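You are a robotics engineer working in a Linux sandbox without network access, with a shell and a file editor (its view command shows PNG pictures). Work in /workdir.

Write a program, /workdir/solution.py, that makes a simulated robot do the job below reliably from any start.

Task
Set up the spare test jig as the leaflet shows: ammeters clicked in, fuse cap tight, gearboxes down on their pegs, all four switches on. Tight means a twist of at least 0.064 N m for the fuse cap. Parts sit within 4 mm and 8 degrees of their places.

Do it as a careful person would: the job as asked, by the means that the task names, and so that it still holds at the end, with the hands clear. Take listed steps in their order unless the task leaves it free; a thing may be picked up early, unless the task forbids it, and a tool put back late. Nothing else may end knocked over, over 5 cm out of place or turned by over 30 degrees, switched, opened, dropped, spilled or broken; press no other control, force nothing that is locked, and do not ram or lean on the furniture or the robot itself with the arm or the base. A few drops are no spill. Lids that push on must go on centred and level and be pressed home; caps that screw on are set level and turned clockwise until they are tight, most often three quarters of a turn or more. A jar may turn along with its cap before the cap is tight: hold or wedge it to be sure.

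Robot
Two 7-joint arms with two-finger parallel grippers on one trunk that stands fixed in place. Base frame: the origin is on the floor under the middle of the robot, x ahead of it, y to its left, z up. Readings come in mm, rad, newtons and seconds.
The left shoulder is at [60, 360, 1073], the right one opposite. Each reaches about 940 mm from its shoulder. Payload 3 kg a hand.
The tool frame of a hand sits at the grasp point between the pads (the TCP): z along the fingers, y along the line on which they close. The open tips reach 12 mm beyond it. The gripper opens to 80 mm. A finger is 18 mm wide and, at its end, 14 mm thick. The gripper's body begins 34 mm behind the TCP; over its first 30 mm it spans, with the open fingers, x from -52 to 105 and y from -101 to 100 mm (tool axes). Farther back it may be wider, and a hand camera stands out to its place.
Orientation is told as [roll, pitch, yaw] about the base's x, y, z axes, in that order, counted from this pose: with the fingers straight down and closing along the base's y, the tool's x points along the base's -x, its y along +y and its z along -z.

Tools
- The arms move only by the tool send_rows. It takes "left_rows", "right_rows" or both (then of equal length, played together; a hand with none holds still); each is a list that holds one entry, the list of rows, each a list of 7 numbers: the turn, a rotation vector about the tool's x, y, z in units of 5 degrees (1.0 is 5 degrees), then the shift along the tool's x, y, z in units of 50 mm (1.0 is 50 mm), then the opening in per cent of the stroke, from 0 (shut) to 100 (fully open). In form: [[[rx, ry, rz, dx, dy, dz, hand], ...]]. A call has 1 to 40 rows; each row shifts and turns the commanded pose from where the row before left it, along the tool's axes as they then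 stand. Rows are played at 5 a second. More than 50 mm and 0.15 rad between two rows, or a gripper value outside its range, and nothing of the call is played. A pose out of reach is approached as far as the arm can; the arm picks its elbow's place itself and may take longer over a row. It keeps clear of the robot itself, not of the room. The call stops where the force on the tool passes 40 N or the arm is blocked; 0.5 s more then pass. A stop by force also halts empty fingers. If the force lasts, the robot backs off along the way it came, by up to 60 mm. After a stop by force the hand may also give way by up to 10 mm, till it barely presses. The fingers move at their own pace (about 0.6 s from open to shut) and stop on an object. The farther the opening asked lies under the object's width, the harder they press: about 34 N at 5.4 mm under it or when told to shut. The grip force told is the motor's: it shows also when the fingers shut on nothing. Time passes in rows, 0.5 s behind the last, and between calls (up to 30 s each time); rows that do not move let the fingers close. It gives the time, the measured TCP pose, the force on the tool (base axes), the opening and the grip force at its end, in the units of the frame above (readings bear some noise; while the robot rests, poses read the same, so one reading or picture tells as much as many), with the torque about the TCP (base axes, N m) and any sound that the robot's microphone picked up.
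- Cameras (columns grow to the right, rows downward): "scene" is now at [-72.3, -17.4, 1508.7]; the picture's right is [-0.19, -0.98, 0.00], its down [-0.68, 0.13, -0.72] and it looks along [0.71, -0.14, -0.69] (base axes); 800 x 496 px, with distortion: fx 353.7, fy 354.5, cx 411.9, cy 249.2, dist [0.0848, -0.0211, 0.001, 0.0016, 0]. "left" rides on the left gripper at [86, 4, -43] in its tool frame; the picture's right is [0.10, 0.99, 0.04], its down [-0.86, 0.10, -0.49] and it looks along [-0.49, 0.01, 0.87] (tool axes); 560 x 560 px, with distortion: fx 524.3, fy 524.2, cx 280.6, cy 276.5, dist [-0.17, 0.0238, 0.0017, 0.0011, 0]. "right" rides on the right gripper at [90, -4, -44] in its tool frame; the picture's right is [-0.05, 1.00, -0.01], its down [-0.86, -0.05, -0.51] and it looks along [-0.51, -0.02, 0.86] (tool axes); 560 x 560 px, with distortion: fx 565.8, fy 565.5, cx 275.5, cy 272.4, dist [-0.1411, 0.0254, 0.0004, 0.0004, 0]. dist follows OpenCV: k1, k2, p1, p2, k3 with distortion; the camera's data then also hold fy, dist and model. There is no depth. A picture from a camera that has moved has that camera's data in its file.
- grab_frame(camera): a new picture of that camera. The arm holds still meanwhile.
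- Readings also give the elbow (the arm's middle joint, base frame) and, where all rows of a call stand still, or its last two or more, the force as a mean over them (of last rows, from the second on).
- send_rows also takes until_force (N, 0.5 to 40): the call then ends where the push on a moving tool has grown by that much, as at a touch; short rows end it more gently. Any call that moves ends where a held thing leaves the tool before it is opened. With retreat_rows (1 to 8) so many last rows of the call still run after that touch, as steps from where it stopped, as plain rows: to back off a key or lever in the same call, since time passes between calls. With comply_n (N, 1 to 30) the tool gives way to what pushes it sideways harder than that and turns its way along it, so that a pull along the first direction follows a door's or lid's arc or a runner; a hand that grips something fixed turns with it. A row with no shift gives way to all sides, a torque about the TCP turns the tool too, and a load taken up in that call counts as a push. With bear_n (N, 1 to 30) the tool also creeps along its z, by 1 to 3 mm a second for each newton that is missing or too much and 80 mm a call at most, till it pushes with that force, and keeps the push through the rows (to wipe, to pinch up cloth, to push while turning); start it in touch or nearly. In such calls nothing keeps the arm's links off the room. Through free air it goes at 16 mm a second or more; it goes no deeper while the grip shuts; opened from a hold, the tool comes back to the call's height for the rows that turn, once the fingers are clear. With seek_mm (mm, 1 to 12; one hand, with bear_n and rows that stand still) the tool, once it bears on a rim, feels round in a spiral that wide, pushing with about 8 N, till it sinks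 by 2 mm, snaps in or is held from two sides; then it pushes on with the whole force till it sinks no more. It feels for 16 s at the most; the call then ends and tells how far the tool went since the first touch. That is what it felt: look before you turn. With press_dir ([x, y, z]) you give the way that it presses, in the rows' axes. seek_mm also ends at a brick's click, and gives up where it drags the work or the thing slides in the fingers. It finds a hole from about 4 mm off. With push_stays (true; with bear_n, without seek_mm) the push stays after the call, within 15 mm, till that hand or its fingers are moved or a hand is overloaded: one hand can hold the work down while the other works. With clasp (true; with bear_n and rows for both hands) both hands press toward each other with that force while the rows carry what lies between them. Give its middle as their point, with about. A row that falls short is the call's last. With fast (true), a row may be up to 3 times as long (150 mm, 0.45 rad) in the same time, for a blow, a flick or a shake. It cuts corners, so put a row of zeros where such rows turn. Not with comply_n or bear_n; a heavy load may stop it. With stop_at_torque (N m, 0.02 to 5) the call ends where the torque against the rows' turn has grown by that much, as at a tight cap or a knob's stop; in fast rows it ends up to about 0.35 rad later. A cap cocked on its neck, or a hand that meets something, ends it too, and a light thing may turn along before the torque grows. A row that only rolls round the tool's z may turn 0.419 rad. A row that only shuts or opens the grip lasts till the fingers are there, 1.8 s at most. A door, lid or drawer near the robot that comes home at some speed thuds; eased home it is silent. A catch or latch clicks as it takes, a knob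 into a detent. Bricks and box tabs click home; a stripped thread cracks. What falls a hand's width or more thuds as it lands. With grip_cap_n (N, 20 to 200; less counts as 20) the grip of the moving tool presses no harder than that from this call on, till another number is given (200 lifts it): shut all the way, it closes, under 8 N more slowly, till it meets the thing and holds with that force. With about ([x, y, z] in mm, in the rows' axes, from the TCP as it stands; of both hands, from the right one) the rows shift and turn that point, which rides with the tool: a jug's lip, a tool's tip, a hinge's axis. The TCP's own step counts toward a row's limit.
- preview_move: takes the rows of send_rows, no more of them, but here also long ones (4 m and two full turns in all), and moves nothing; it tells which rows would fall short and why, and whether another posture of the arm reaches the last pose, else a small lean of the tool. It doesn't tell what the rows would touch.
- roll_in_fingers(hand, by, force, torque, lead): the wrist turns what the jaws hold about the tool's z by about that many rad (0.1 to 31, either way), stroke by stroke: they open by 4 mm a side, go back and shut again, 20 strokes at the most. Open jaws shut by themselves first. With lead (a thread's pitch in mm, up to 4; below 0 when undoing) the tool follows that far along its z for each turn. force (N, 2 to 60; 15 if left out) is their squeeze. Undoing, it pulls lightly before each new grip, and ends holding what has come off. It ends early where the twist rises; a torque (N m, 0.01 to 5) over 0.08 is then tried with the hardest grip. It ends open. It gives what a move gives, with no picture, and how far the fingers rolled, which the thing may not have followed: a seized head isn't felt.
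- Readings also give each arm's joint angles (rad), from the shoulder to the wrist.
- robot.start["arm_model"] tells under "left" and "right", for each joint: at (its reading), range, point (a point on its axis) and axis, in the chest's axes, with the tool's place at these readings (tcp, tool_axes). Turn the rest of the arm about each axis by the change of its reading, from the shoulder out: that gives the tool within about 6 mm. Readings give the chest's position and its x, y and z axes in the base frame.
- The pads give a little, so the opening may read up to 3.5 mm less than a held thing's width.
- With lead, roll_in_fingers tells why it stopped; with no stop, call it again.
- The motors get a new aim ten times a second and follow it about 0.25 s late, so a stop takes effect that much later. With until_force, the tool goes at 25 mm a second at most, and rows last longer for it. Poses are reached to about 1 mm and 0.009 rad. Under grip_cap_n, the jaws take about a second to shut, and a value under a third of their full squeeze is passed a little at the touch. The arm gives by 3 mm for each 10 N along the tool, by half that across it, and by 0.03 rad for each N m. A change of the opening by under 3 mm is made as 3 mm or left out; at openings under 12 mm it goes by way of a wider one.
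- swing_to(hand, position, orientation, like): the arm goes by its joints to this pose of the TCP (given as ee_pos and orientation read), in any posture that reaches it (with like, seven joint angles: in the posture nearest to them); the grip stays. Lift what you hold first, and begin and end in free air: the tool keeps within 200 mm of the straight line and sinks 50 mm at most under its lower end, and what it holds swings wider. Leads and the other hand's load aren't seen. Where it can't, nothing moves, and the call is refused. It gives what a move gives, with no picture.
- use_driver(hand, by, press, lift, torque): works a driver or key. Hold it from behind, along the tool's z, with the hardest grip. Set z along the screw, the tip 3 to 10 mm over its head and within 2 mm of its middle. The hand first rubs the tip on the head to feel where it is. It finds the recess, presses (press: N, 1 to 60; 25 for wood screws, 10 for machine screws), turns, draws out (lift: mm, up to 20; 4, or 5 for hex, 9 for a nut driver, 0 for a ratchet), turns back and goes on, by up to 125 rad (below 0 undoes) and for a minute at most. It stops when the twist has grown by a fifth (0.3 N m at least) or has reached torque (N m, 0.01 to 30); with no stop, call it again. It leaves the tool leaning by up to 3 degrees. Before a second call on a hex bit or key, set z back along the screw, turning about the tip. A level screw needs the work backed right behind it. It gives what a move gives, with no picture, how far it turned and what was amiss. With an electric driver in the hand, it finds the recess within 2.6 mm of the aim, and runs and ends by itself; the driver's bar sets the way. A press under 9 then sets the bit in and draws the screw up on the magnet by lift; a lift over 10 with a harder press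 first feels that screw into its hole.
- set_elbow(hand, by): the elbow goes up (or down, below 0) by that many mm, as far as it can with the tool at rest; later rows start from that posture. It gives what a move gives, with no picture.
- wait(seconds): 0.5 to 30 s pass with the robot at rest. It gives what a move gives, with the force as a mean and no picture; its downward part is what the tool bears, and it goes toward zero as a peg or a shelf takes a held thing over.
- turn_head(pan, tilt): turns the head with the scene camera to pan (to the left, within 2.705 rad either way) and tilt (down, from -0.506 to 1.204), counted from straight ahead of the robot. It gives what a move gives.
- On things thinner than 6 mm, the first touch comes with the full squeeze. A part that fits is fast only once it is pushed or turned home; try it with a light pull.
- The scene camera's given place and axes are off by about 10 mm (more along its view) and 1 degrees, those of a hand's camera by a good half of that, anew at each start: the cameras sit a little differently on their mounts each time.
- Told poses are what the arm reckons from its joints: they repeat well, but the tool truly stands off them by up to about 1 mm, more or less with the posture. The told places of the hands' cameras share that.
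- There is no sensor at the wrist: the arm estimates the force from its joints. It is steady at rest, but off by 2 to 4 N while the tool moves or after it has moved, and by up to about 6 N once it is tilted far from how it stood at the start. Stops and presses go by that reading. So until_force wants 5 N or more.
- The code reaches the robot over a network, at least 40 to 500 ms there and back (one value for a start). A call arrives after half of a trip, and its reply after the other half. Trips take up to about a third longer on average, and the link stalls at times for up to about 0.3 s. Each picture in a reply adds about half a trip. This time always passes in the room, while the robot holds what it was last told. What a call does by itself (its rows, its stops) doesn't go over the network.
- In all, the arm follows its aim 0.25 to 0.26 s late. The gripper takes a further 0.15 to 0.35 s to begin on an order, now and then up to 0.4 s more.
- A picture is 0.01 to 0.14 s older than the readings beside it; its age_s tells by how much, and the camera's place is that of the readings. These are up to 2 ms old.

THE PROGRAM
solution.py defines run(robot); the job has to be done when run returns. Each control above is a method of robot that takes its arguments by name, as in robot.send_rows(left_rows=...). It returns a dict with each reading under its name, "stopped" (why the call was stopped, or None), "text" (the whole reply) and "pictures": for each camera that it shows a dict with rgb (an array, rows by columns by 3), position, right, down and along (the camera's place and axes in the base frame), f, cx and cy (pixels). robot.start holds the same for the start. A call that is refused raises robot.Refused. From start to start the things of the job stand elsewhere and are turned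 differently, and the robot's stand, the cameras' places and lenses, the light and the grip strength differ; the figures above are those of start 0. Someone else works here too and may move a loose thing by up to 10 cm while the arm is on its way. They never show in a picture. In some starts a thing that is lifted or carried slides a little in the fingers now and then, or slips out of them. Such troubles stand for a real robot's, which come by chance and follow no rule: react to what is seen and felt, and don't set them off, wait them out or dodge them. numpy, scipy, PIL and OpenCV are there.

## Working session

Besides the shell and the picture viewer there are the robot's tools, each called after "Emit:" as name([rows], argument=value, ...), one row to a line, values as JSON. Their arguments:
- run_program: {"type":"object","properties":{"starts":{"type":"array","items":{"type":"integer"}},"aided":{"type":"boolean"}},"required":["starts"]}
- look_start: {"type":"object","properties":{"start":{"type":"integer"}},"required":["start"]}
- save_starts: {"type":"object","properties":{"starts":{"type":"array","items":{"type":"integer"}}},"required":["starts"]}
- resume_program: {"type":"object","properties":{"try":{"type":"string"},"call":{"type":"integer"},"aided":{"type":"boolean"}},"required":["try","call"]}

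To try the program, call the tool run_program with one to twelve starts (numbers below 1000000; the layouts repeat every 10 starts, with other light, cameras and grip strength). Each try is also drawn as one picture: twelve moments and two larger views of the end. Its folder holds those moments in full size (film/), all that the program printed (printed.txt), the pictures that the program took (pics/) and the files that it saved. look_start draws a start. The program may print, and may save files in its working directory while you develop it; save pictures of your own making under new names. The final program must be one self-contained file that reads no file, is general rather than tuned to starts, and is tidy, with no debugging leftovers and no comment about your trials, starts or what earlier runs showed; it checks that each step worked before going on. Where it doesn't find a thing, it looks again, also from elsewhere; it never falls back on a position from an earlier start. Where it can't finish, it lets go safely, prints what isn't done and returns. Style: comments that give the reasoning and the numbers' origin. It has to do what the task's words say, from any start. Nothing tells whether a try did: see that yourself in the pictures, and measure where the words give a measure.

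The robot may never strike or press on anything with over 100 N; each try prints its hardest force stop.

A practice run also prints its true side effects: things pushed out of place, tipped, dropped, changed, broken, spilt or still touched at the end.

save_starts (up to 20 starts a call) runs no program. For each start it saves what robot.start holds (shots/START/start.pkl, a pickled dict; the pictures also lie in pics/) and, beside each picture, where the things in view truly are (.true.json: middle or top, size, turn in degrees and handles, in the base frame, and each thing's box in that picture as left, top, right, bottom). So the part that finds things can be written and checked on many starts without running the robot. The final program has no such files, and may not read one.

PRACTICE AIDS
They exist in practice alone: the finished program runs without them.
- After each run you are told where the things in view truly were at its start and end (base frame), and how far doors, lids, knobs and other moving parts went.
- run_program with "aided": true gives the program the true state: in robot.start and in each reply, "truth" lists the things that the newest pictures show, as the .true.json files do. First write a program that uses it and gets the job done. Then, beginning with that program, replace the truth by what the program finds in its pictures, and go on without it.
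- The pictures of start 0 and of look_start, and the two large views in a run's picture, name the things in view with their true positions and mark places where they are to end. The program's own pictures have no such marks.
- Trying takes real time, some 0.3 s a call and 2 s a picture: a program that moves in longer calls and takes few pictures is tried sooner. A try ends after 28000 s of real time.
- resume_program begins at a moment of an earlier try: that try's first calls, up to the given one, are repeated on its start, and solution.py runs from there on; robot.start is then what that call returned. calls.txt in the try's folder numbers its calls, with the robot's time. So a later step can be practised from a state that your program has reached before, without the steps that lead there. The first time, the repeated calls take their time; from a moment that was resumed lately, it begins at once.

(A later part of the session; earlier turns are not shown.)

Emit:
run_program(starts=[122,124,126,127,128,129])

```text
start 122: the program ran to its end; ended at 1293 s after 647 calls; force stops 0; side effects: none; picture: runs/036_start122/film.png
truly, at the start (base frame, mm): yellow gearbox middle [714.0, 625.0, 781.0], turned 126.0 degrees; yellow gearbox middle [773.0, 427.0, 788.0], turned 15.0 degrees; yellow gearbox middle [916.0, 399.0, 781.0], turned -5.0 degrees; yellow gearbox middle [913.0, 602.0, 781.0], turned -133.0 degrees; plug-in ammeter middle [666.0, -154.0, 779.0], turned 135.0 degrees; plug-in ammeter middle [526.0, -235.0, 755.0], turned -112.0 degrees; plug-in ammeter middle [680.0, -105.0, 758.0], turned -167.0 degrees; plug-in ammeter middle [774.0, -353.0, 758.0], turned 87.0 degrees; fuse cap middle [547.0, -77.0, 751.0], turned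 89.0 degrees; meter holder middle [697.0, -228.0, 756.0], turned -96.0 degrees; spare jig first switch middle [620.0, 333.0, 807.0], turned to -0.0 degrees (shut 0.0, open 32.0); spare jig third switch middle [600.0, 124.0, 807.0], turned to -0.0 degrees (shut 0.0, open 32.0); spare jig second switch middle [610.0, 229.0, 807.0], turned to -0.0 degrees (shut 0.0, open 32.0)
truly, at the end (base frame, mm): yellow gearbox middle [729.0, 306.0, 855.0], turned -96.0 degrees; yellow gearbox middle [708.0, 97.0, 855.0], turned -96.0 degrees; yellow gearbox middle [718.0, 203.0, 855.0], turned -95.0 degrees; yellow gearbox middle [698.0, -7.0, 855.0], turned -96.0 degrees; plug-in ammeter middle [826.0, 195.0, 829.0], turned -95.0 degrees; plug-in ammeter middle [836.0, 299.0, 829.0], turned -95.0 degrees; plug-in ammeter middle [805.0, -15.0, 829.0], turned -96.0 degrees; plug-in ammeter middle [815.0, 90.0, 829.0], turned -95.0 degrees; fuse cap middle [595.0, -81.0, 811.0], turned -60.0 degrees
truly, parts that move: spare jig first switch turns from 0 (shut) to 32 (open) degrees: -0 at the start, -0 to 32 on the way, 32 at the end; spare jig third switch turns from 0 (shut) to 32 (open) degrees: -0 at the start, -0 to 32 on the way, 32 at the end; spare jig second switch turns from 0 (shut) to 32 (open) degrees: -0 at the start, -0 to 32 on the way, 32 at the end; spare jig fourth switch turns from 0 (shut) to 32 (open) degrees: -0 at the start, -0 to 32 on the way, 32 at the end
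calls 643 sim 1293 real 1087 setbacks 0 searches 1 []

start 124: the program ran to its end; ended at 1248 s after 625 calls; force stops 0; side effects: none; picture: runs/036_start124/film.png
truly, at the start (base frame, mm): yellow gearbox middle [566.0, 461.0, 774.0], turned 83.0 degrees; yellow gearbox middle [578.0, 290.0, 780.0], turned -80.0 degrees; yellow gearbox middle [879.0, 330.0, 774.0], turned 145.0 degrees; yellow gearbox middle [613.0, 243.0, 778.0], turned -82.0 degrees; plug-in ammeter middle [847.0, -249.0, 756.0], turned 150.0 degrees; plug-in ammeter middle [738.0, -483.0, 750.0], turned 97.0 degrees; plug-in ammeter middle [596.0, -323.0, 747.0], turned -63.0 degrees; plug-in ammeter middle [866.0, -466.0, 753.0], turned -100.0 degrees; fuse cap middle [760.0, -382.0, 749.0], turned -16.0 degrees; spare jig first switch middle [553.0, 182.0, 801.0], turned to -0.0 degrees (shut 0.0, open 32.0); spare jig fourth switch middle [591.0, -140.0, 801.0], turned to -0.0 degrees (shut 0.0, open 32.0); spare jig third switch middle [578.0, -32.0, 801.0], turned to -0.0 degrees (shut 0.0, open 32.0); gearbox holder middle [662.0, 349.0, 738.0], turned -80.0 degrees
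truly, at the end (base frame, mm): yellow gearbox middle [681.0, 73.0, 850.0], turned -84.0 degrees; yellow gearbox middle [693.0, -35.0, 850.0], turned -83.0 degrees; yellow gearbox middle [706.0, -141.0, 850.0], turned -83.0 degrees; yellow gearbox middle [667.0, 179.0, 850.0], turned -83.0 degrees; plug-in ammeter middle [814.0, -126.0, 823.0], turned -83.0 degrees; plug-in ammeter middle [789.0, 88.0, 823.0], turned -83.0 degrees; plug-in ammeter middle [776.0, 195.0, 823.0], turned -83.0 degrees; plug-in ammeter middle [802.0, -19.0, 823.0], turned -83.0 degrees; fuse cap middle [618.0, -239.0, 804.0], turned -164.0 degrees
truly, parts that move: spare jig first switch turns from 0 (shut) to 32 (open) degrees: -0 at the start, -0 to 32 on the way, 32 at the end; spare jig fourth switch turns from 0 (shut) to 32 (open) degrees: -0 at the start, -0 to 32 on the way, 32 at the end; spare jig third switch turns from 0 (shut) to 32 (open) degrees: -0 at the start, -0 to 32 on the way, 32 at the end; spare jig second switch turns from 0 (shut) to 32 (open) degrees: -0 at the start, -0 to 32 on the way, 32 at the end
calls 624 sim 1248 real 1092 setbacks 0 searches 0 []

start 126: the program ran to its end; ended at 1033 s after 613 calls; force stops 0; side effects: none; picture: runs/036_start126/film.png
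truly, at the start (base frame, mm): yellow gearbox middle [750.0, 416.0, 778.0], turned -8.0 degrees; yellow gearbox middle [663.0, 369.0, 771.0], turned 138.0 degrees; yellow gearbox middle [918.0, 421.0, 771.0], turned -101.0 degrees; yellow gearbox middle [710.0, 634.0, 771.0], turned 178.0 degrees; plug-in ammeter middle [788.0, -398.0, 747.0], turned -2.0 degrees; plug-in ammeter middle [641.0, -349.0, 747.0], turned 176.0 degrees; plug-in ammeter middle [930.0, -328.0, 751.0], turned -150.0 degrees; plug-in ammeter middle [664.0, -417.0, 747.0], turned 46.0 degrees; fuse cap middle [917.0, -252.0, 744.0], turned -2.0 degrees; spare jig second switch middle [627.0, 188.0, 794.0], turned to -0.0 degrees (shut 0.0, open 32.0); spare jig first switch middle [622.0, 281.0, 794.0], turned to -0.0 degrees (shut 0.0, open 32.0); spare jig fourth switch middle [637.0, 2.0, 794.0], turned to -0.0 degrees (shut 0.0, open 32.0); spare jig third switch middle [632.0, 95.0, 794.0], turned to -0.0 degrees (shut 0.0, open 32.0); meter holder middle [784.0, -277.0, 748.0], turned -77.0 degrees
truly, at the end (base frame, mm): yellow gearbox middle [722.0, 272.0, 837.0], turned -87.0 degrees; yellow gearbox middle [732.0, 86.0, 837.0], turned -88.0 degrees; yellow gearbox middle [734.0, -7.0, 837.0], turned -86.0 degrees; yellow gearbox middle [726.0, 180.0, 837.0], turned -87.0 degrees; plug-in ammeter middle [821.0, 187.0, 814.0], turned -87.0 degrees; plug-in ammeter middle [826.0, 93.0, 814.0], turned -87.0 degrees; plug-in ammeter middle [830.0, 0.0, 814.0], turned -87.0 degrees; plug-in ammeter middle [816.0, 280.0, 814.0], turned -87.0 degrees; fuse cap middle [654.0, -85.0, 797.0], turned 78.0 degrees
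truly, parts that move: spare jig second switch turns from 0 (shut) to 32 (open) degrees: -0 at the start, -0 to 32 on the way, 32 at the end; spare jig first switch turns from 0 (shut) to 32 (open) degrees: -0 at the start, -0 to 32 on the way, 32 at the end; spare jig fourth switch turns from 0 (shut) to 32 (open) degrees: -0 at the start, -0 to 32 on the way, 32 at the end; spare jig third switch turns from 0 (shut) to 32 (open) degrees: -0 at the start, -0 to 32 on the way, 32 at the end
calls 611 sim 1033 real 858 setbacks 0 searches 0 []

start 127: the program ran to its end; ended at 1604 s after 810 calls; force stops 0; side effects: none; picture: runs/036_start127/film.png
truly, at the start (base frame, mm): yellow gearbox middle [743.0, 419.0, 771.0], turned 6.0 degrees; yellow gearbox middle [580.0, 202.0, 771.0], turned 29.0 degrees; yellow gearbox middle [925.0, 320.0, 777.0], turned 75.0 degrees; yellow gearbox middle [856.0, 67.0, 771.0], turned -6.0 degrees; plug-in ammeter middle [594.0, -557.0, 749.0], turned 126.0 degrees; plug-in ammeter middle [716.0, -551.0, 751.0], turned 23.0 degrees; plug-in ammeter middle [674.0, -312.0, 749.0], turned -108.0 degrees; plug-in ammeter middle [788.0, -378.0, 750.0], turned 38.0 degrees; fuse cap middle [915.0, -432.0, 742.0], turned 45.0 degrees; spare jig fourth switch middle [558.0, -192.0, 796.0], turned to -0.0 degrees (shut 0.0, open 32.0); spare jig first switch middle [589.0, 108.0, 796.0], turned to -0.0 degrees (shut 0.0, open 32.0); spare jig second switch middle [579.0, 8.0, 796.0], turned to -0.0 degrees (shut 0.0, open 32.0); spare jig third switch middle [568.0, -92.0, 796.0], turned to -0.0 degrees (shut 0.0, open 32.0); meter holder middle [639.0, -447.0, 747.0], turned -96.0 degrees
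truly, at the end (base frame, mm): yellow gearbox middle [684.0, -17.0, 842.0], turned -96.0 degrees; yellow gearbox middle [694.0, 83.0, 842.0], turned -97.0 degrees; yellow gearbox middle [663.0, -217.0, 842.0], turned -96.0 degrees; yellow gearbox middle [674.0, -118.0, 842.0], turned -97.0 degrees; plug-in ammeter middle [796.0, 75.0, 817.0], turned -95.0 degrees; plug-in ammeter middle [785.0, -25.0, 817.0], turned -96.0 degrees; plug-in ammeter middle [775.0, -125.0, 817.0], turned -96.0 degrees; plug-in ammeter middle [764.0, -226.0, 817.0], turned -96.0 degrees; fuse cap middle [563.0, -288.0, 799.0], turned -141.0 degrees
truly, parts that move: spare jig fourth switch turns from 0 (shut) to 32 (open) degrees: -0 at the start, -0 to 32 on the way, 32 at the end; spare jig first switch turns from 0 (shut) to 32 (open) degrees: -0 at the start, -0 to 32 on the way, 32 at the end; spare jig second switch turns from 0 (shut) to 32 (open) degrees: -0 at the start, -0 to 32 on the way, 32 at the end; spare jig third switch turns from 0 (shut) to 32 (open) degrees: -0 at the start, -0 to 32 on the way, 32 at the end
calls 806 sim 1604 real 1300 setbacks 4 searches 2 []

start 128: the program ran to its end; ended at 1125 s after 602 calls; force stops 0; side effects: none; picture: runs/036_start128/film.png
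truly, at the start (base frame, mm): yellow gearbox middle [790.0, 478.0, 786.0], turned -85.0 degrees; yellow gearbox middle [700.0, 333.0, 786.0], turned 105.0 degrees; yellow gearbox middle [922.0, 461.0, 786.0], turned 18.0 degrees; yellow gearbox middle [940.0, 250.0, 786.0], turned -101.0 degrees; plug-in ammeter middle [678.0, -466.0, 759.0], turned 76.0 degrees; plug-in ammeter middle [664.0, -316.0, 777.0], turned -173.0 degrees; plug-in ammeter middle [791.0, -399.0, 765.0], turned 129.0 degrees; plug-in ammeter middle [876.0, -295.0, 763.0], turned 121.0 degrees; fuse cap middle [626.0, -444.0, 764.0], turned -115.0 degrees; spare jig first switch middle [682.0, 237.0, 813.0], turned to -0.0 degrees (shut 0.0, open 32.0); spare jig second switch middle [660.0, 131.0, 813.0], turned to -0.0 degrees (shut 0.0, open 32.0); spare jig third switch middle [638.0, 25.0, 813.0], turned to -0.0 degrees (shut 0.0, open 32.0); spare jig fourth switch middle [616.0, -81.0, 813.0], turned to -0.0 degrees (shut 0.0, open 32.0); meter holder middle [705.0, -338.0, 760.0], turned -103.0 degrees; gearbox holder middle [864.0, 369.0, 751.0], turned -98.0 degrees
truly, at the end (base frame, mm): yellow gearbox middle [747.0, -13.0, 862.0], turned -102.0 degrees; yellow gearbox middle [769.0, 93.0, 862.0], turned -102.0 degrees; yellow gearbox middle [726.0, -119.0, 862.0], turned -102.0 degrees; yellow gearbox middle [790.0, 199.0, 862.0], turned -102.0 degrees; plug-in ammeter middle [899.0, 179.0, 836.0], turned -102.0 degrees; plug-in ammeter middle [833.0, -139.0, 836.0], turned -102.0 degrees; plug-in ammeter middle [877.0, 73.0, 836.0], turned -102.0 degrees; plug-in ammeter middle [855.0, -33.0, 836.0], turned -102.0 degrees; fuse cap middle [610.0, -183.0, 817.0], turned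 -15.0 degrees
truly, parts that move: spare jig first switch turns from 0 (shut) to 32 (open) degrees: -0 at the start, -0 to 32 on the way, 32 at the end; spare jig second switch turns from 0 (shut) to 32 (open) degrees: -0 at the start, -0 to 32 on the way, 32 at the end; spare jig third switch turns from 0 (shut) to 32 (open) degrees: -0 at the start, -0 to 32 on the way, 32 at the end; spare jig fourth switch turns from 0 (shut) to 32 (open) degrees: -0 at the start, -0 to 32 on the way, 32 at the end
calls 595 sim 1125 real 976 setbacks 0 searches 0 []

start 129: the program ran to its end; ended at 1521 s after 843 calls; force stops 0; side effects: rj gearbox1 on the floor; picture: runs/036_start129/film.png
truly, at the start (base frame, mm): yellow gearbox middle [821.0, 204.0, 789.0], turned 80.0 degrees; yellow gearbox middle [653.0, 339.0, 788.0], turned -171.0 degrees; yellow gearbox middle [728.0, 445.0, 788.0], turned -92.0 degrees; yellow gearbox middle [861.0, 420.0, 788.0], turned 74.0 degrees; plug-in ammeter middle [665.0, -537.0, 766.0], turned 103.0 degrees; plug-in ammeter middle [898.0, -471.0, 761.0], turned -178.0 degrees; plug-in ammeter middle [544.0, -494.0, 761.0], turned 76.0 degrees; plug-in ammeter middle [909.0, -377.0, 761.0], turned -4.0 degrees; fuse cap middle [835.0, -296.0, 757.0], turned 67.0 degrees; spare jig first switch middle [638.0, 175.0, 814.0], turned to -0.0 degrees (shut 0.0, open 32.0); spare jig second switch middle [614.0, 73.0, 814.0], turned to -0.0 degrees (shut 0.0, open 32.0); spare jig fourth switch middle [567.0, -133.0, 814.0], turned to -0.0 degrees (shut 0.0, open 32.0)
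truly, at the end (base frame, mm): yellow gearbox middle [460.0, 207.0, 48.0], turned -83.0 degrees; yellow gearbox middle [743.0, 136.0, 861.0], turned -103.0 degrees; yellow gearbox middle [719.0, 33.0, 861.0], turned -103.0 degrees; yellow gearbox middle [696.0, -70.0, 861.0], turned -103.0 degrees; plug-in ammeter middle [824.0, 11.0, 835.0], turned -103.0 degrees; plug-in ammeter middle [777.0, -194.0, 835.0], turned -103.0 degrees; plug-in ammeter middle [848.0, 114.0, 835.0], turned -103.0 degrees; plug-in ammeter middle [800.0, -91.0, 835.0], turned -103.0 degrees; fuse cap middle [559.0, -233.0, 817.0], turned -158.0 degrees
truly, parts that move: spare jig first switch turns from 0 (shut) to 32 (open) degrees: -0 at the start, -0 to -0 on the way, -0 at the end; spare jig second switch turns from 0 (shut) to 32 (open) degrees: -0 at the start, -0 to -0 on the way, -0 at the end; spare jig fourth switch turns from 0 (shut) to 32 (open) degrees: -0 at the start, -0 to -0 on the way, -0 at the end; spare jig third switch turns from 0 (shut) to 32 (open) degrees: -0 at the start, -0 to -0 on the way, -0 at the end
calls 840 sim 1521 real 1245 setbacks 1 searches 8 ['839 1508s PRINT Giving up: no way was found to seat every gearbox. Not done: setting the gearboxes on their pegs, checking the parts over, switching on.']
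```

```bash
cd /workdir && wc -l src/*.py && grep -E "PICK|SHOVE|SETBACK|SEARCH|PUT DOWN| SEAT |HANDOVER" runs/036_start129/log.txt | cut -c1-260
```

```text
    15 src/00_head.py
   193 src/10_geometry.py
   125 src/20_arm.py
   258 src/30_vision.py
    85 src/40_models.py
   131 src/45_jig.py
   247 src/46_finding.py
   244 src/47_kinds.py
   396 src/50_hand.py
   227 src/60_cell.py
   415 src/70_moving.py
   149 src/80_seating.py
   114 src/85_finishing.py
    53 src/90_main.py
  2652 total
49 106s PICK ammeter [502. 55. 16.] right 8.5 3.0 [[ 1. 0. 0. ] [ 0. 0.87 0.5 ] [ 0. -14.75 11.59]] 67.4 77.4
58 124s HANDOVER to left [[ 1. 0. 0. ] [ 0. 0.34 -0.94] [ 0. -0.53 48.45]] 67.4
71 145s SEAT ammeter 0 left [ 0.33 -0.08 -0.94]
97 188s PICK ammeter [517. 184. 20.] right 8.7 2.9 [[ 1. 0. 0. ] [ 0. -0.98 -0.17] [ 0. 12.64 11.59]] 67.4 77.4
106 203s HANDOVER to left [[ 1. 0. 0. ] [ 0. 0.5 -0.87] [ 0. -0.53 48.45]] 67.4
120 228s SEAT ammeter 1 left [ 0.48 -0.11 -0.87]
143 276s PICK ammeter [401. 395. 14.] right 17.9 10.5 [[ 0.02 -0.01 -1. ] [-0.43 -0.9 0. ] [27.36 8.04 29.32]] 61.3 69.4
152 298s HANDOVER to left [[ 1. 0. 0. ] [ 0. 0.5 0.87] [ 0. -0.53 11.59]] 67.4
166 323s HANDOVER to right [[-1. -0. -0. ] [ 0. 0.17 -0.98] [ 0. -0.53 48.45]] 67.4
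181 351s SEAT ammeter 3 right [ 0.17 -0.04 -0.98]
207 389s PICK ammeter [306. 386. 14.] right 14.1 7.1 [[ 0. 0. 1. ] [ 0.64 -0.77 0. ] [-21.07 16.33 30.65]] 61.3 71.3
214 404s HANDOVER to left [[ 1. 0. 0. ] [ 0. 0.5 -0.87] [ 0. -0.53 48.45]] 67.4
228 430s SEAT ammeter 2 left [ 0.49 -0.11 -0.86]
262 494s PICK fuse cap [244. 295. 11.] right 9.2 6.3 [[-1. -0. 0. ] [ 0. -0.98 -0.17] [ 0. 7.37 9.48]] 21.8 31.8
272 515s SEAT fuse cap 0 right [-0.13 0.98 -0.18]
378 722s PICK gearbox [-334. -26. 41.] left 4.6 1.715 [[-1. -0. -0. ] [ 0. 0.17 -0.98] [ 0. 28.44 56.88]] 29.5 39.5
385 738s SEAT gearbox 0 left [ 0.17 -0.03 -0.99]
407 775s PICK gearbox [-453. 24. 41.] left 5.4 2.3 [[-1. -0. -0. ] [ 0. 0.17 -0.98] [ 0. 28.44 64.25]] 29.5 39.5
414 788s SEAT gearbox 1 left [ 0.17 -0.04 -0.98]
437 825s PICK gearbox [-460. 160. 41.] left 10.8 5.0 [[ 1. 0. 0. ] [ 0. -0. -1. ] [ 0. 28.44 64.25]] 29.5 39.5
446 840s SEAT gearbox 2 left [ 0. -0. -1.]
471 882s PICK gearbox [-241. 169. 43.] left 20.3 12.4 [[ -0. 0. -1. ] [ -0.98 -0.17 0. ] [ 29.49 -19.49 61.62]] 16.9 26.9
482 907s HANDOVER to right [[ 1. 0. 0. ] [ 0. -0.17 -0.98] [ 0. 42.13 61.09]] 29.5
494 928s SEAT gearbox 3 right [-0.17 0.04 -0.98]
497 937s SETBACK the gearbox slipped out of the fingers
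497 937s SEARCH 
540 997s SEARCH 
583 1072s SEARCH 
625 1142s SEARCH 
667 1212s SEARCH 
712 1287s SEARCH 
754 1360s SEARCH 
797 1434s SEARCH 
```

```bash
cd /workdir && grep -E "PICK|SHOVE|SETBACK|SEARCH|PUT DOWN| SEAT |HANDOVER" runs/036_start127/log.txt | cut -c1-260; ls runs/036_start129; cat runs/036_start129/printed.txt | tail
```

```text
49 110s PICK ammeter [497. 71. 17.] right 8.8 2.4 [[ 1. 0. 0. ] [ 0. -0.98 0.17] [ 0. 5.04 34.25]] 64.5 74.5
59 129s HANDOVER to left [[ 0. 1. 0. ] [ 0.17 0. -0.98] [ 0. -0.6 52.39]] 28.2
72 153s SEAT ammeter 0 left [-0.02 -0.17 -0.99]
95 194s PICK ammeter [481. 191. 19.] right 8.3 2.7 [[ 1. 0. 0. ] [ 0. -0.98 0.17] [ 0. -0.5 11.08]] 64.5 74.5
98 200s SETBACK the ammeter isn't where it was
102 208s PICK ammeter [300. 245. 18.] right 9.0 3.4 [[-1. 0. 0. ] [ 0. -0.94 0.34] [ 0. 5.04 11.08]] 64.5 74.5
111 225s HANDOVER to left [[ 1. 0. 0. ] [ 0. 0.5 -0.87] [ 0. -0.5 46.34]] 64.5
126 254s SEAT ammeter 1 left [ 0.5 -0.05 -0.87]
131 268s SETBACK the ammeter slipped out of the fingers
131 268s SEARCH 
176 356s PICK ammeter [ -2. 131. 83.] right 11.1 3.7 [[ 0. 1. 0. ] [ 0.98 0. -0.17] [-20.15 -0.6 44.33]] 28.2 38.2
184 373s HANDOVER to left [[ 0. 1. 0. ] [-0.34 0. 0.94] [ 0. -0.6 11.08]] 28.2
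199 400s HANDOVER to right [[ 1. 0. 0. ] [ 0. 0.34 -0.94] [ 0. -0.5 46.34]] 64.5
214 429s SEAT ammeter 3 right [ 0.34 -0.04 -0.94]
242 475s PICK ammeter [546. 236. 14.] right 9.2 3.5 [[-1. 0. 0. ] [ 0. -0.94 0.34] [ 0. 5.04 11.08]] 64.5 74.5
249 490s HANDOVER to left [[ 1. 0. 0. ] [ 0. 0.5 -0.87] [ 0. -0.5 46.34]] 64.5
261 517s SEAT ammeter 1 left [ 0.5 -0.05 -0.86]
286 564s PICK ammeter [247. 124. 18.] right 13.4 6.0 [[-0. 0. -1. ] [-0.5 -0.87 0. ] [20.15 15.62 29.32]] 58.6 68.6
294 581s HANDOVER to left [[ 1. 0. 0. ] [ 0. 0.64 0.77] [ 0. -0.5 11.08]] 64.5
308 608s HANDOVER to right [[ 1. 0. 0. ] [ 0. 0.34 -0.94] [ 0. -0.5 46.34]] 64.5
322 636s SEAT ammeter 2 right [ 0.34 -0.04 -0.94]
350 684s PICK fuse cap [341. 377. 11.] right 16.8 14.4 [[ 0.87 -0.5 0. ] [-0.38 -0.66 -0.64] [ 3.53 6.11 15.11]] 20.9 30.9
358 713s SEAT fuse cap 0 right [-0.43 0.64 -0.64]
464 943s PICK gearbox [-256. -21. 39.] left 4.5 1.649 [[ 1. 0. 0. ] [ 0. 0.17 -0.98] [ 0. 27.2 54.4 ]] 28.2 38.2
472 960s SEAT gearbox 0 left [ 0.17 -0.02 -0.98]
497 999s PICK gearbox [-489. 118. 39.] left 5.5 2.5 [[ 1. 0. 0. ] [ 0. 0.17 -0.98] [ 0. 27.2 61.45]] 28.2 38.2
505 1016s SEAT gearbox 1 left [ 0.17 -0.01 -0.99]
515 1031s SETBACK the gearbox has slid too far in the fingers
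515 1031s HANDOVER to right [[ 1. 0. 0. ] [ 0. -0.94 0.34] [ 0. 32.24 13.1 ]] 26.4
531 1067s HANDOVER to left [[-1. -0. -0. ] [ 0. 0.17 -0.98] [ 0. 27.2 61.45]] 28.2
544 1091s SEAT gearbox 1 left [ 0.17 -0.01 -0.98]
572 1146s PICK gearbox [-408. 309. 45.] left 15.0 4.9 [[ 1. 0. 0. ] [ 0. -0.64 -0.77] [ 0. 27.2 54.4 ]] 28.2 38.2
581 1164s SETBACK the gearbox slipped out of the fingers
581 1164s SEARCH 
628 1241s PICK gearbox [-482. 274. 17.] left 18.4 8.5 [[ 0. 0. 1. ] [ 0.98 -0.17 0. ] [-8.06 47.35 36.87]] 73.7 80.0
635 1256s HANDOVER to right [[ -1. -0. 0. ] [ 0. -0. -1. ] [ 0. -17.13 79.59]] 27.4
647 1281s SEAT gearbox 3 right [-0. 0.01 -1. ]
672 1326s PICK gearbox [-150. 268. 39.] left 24.6 14.5 [[ 0.98 0.14 0.16] [ 0.22 -0.71 -0.67] [-1.62 46.21 69.51]] 28.2 42.5
683 1354s HANDOVER to right [[-1. 0. -0. ] [ 0. 0. 1. ] [ 0. 32.24 13.1 ]] 26.4
697 1385s HANDOVER to left [[ 1. 0. 0. ] [ 0. 0.34 -0.94] [ 0. 27.2 61.45]] 28.2
708 1404s SEAT gearbox 2 left [ 0.34 -0.04 -0.94]
calls.txt
cp106.pkl
cp120.pkl
cp138.pkl
cp152.pkl
cp166.pkl
cp181.pkl
cp202.pkl
cp214.pkl
cp228.pkl
cp255.pkl
cp272.pkl
cp373.pkl
cp385.pkl
cp402.pkl
cp414.pkl
cp431.pkl
cp446.pkl
cp45.pkl
cp465.pkl
cp482.pkl
cp494.pkl
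cp497.pkl
cp540.pkl
cp58.pkl
cp583.pkl
cp625.pkl
cp667.pkl
cp71.pkl
cp712.pkl
cp754.pkl
cp797.pkl
cp92.pkl
film
film.png
log.txt
pics
printed.txt
solution.py
start.pkl
v0045_review.jpg
v0049_review.jpg
v0052_last.jpg
v0064_load.jpg
v0079_load.jpg
v0086_load.jpg
v0092_seat.jpg
v0097_review.jpg
v0100_last.jpg
v0112_load.jpg
v0129_load.jpg
v0133_load.jpg
v0138_seat.jpg
v0143_review.jpg
v0146_last.jpg
v0159_load.jpg
v0173_load.jpg
v0190_load.jpg
v0197_load.jpg
v0202_seat.jpg
v0207_review.jpg
v0210_last.jpg
v0220_load.jpg
v0237_load.jpg
v0244_load.jpg
v0249_load.jpg
v0255_seat.jpg
v0262_review.jpg
v0265_last.jpg
v0280_load.jpg
v0287_load.jpg
v0291_seat.jpg
v0373_seat.jpg
v0378_review.jpg
v0381_last.jpg
v0393_load.jpg
v0398_load.jpg
v0402_seat.jpg
v0407_review.jpg
v0410_last.jpg
v0423_load.jpg
v0427_load.jpg
v0431_seat.jpg
v0437_review.jpg
v0440_last.jpg
v0454_load.jpg
v0461_load.jpg
v0465_seat.jpg
v0471_review.jpg
v0475_last.jpg
v0489_load.jpg
v0540_review.jpg
v0583_review.jpg
v0625_review.jpg
v0667_review.jpg
v0712_review.jpg
v0754_review.jpg
v0797_review.jpg
v0839_review.jpg
calls 840 sim 1521 real 1245 setbacks 1 searches 8 ['839 1508s PRINT Giving up: no way was found to seat every gearbox. Not done: setting the gearboxes on their pegs, checking the parts over, switching on.']
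```

```bash
cd /workdir && awk '$1>=466 && $1<=500' runs/036_start129/log.txt | cut -c1-330; sed -n 470,500p runs/036_start129/calls.txt | cut -c1-200
```

```text
471 882s   review gearbox [-241. 169. 43.] 0.808 0.838
471 882s PICK gearbox [-241. 169. 43.] left 20.3 12.4 [[ -0. 0. -1. ] [ -0.98 -0.17 0. ] [ 29.49 -19.49 61.62]] 16.9 26.9
475 894s   last look 0.731 269.7 0.580
477 898s   reach None [ 0.15 -0.45 1.42] 0.321 [-3.2 0.5 2.3]
481 902s   shut 16.7 16.9 32.8 [-2.6 -1. 1.3]
481 902s   lift [0. 0. 0.] [ 0. 0. 65.] [-5.84 -5.84 -5.84 -5.84 -5.84 -0.5 9.14 10. 10. 10. 10. 10. ] -93.6
482 907s CHECKPOINT 
482 907s options [inf] 11.2
482 907s   meeting [-87.63 104.38 216.69] 8.1
482 907s HANDOVER to right [[ 1. 0. 0. ] [ 0. -0.17 -0.98] [ 0. 42.13 61.09]] 29.5
489 918s   load 1 0.712 4.9
489 918s     searched 0.713 0.750 5.0
491 924s   reach None [-0.2 0.15 -0.24] 0.293 [0.4 0.4 1.2]
492 925s   shut 29.5 29.5 32.9 [0. 0.2 1.2]
494 928s CHECKPOINT 
494 928s options [7.34] 12.4
494 928s SEAT gearbox 3 right [-0.17 0.04 -0.98]
496 935s     > swing_to ['hand' 'position' 'orientation' 'like'] stopped (right hand): the held thing left the tool; the commanded pose is now the measured one heard: thud
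497 937s     > send_rows []  heard: thud
497 937s PRINT Trying again: the gearbox slipped out of the fingers.
497 937s SETBACK the gearbox slipped out of the fingers
497 937s CHECKPOINT 
497 937s SEARCH 
470 881.7 s swing_to
471 881.9 s grab_frame
472 890.5 s send_rows
473 893.0 s swing_to
474 894.1 s swing_to
475 894.3 s grab_frame
476 895.4 s send_rows
477 898.3 s send_rows
478 899.2 s send_rows
479 900.1 s send_rows
480 901.0 s send_rows
481 902.3 s send_rows
482 906.8 s send_rows
483 911.7 s swing_to
484 913.1 s swing_to
485 914.3 s swing_to
486 915.6 s send_rows
487 918.2 s swing_to
488 918.4 s grab_frame
489 918.7 s grab_frame
490 920.9 s send_rows
491 923.9 s send_rows
492 924.9 s send_rows
493 926.4 s send_rows
494 928.3 s send_rows
495 930.6 s swing_to
496 935.1 s swing_to
497 936.8 s send_rows
498 940.3 s swing_to
499 942.3 s swing_to
500 942.5 s grab_frame
```

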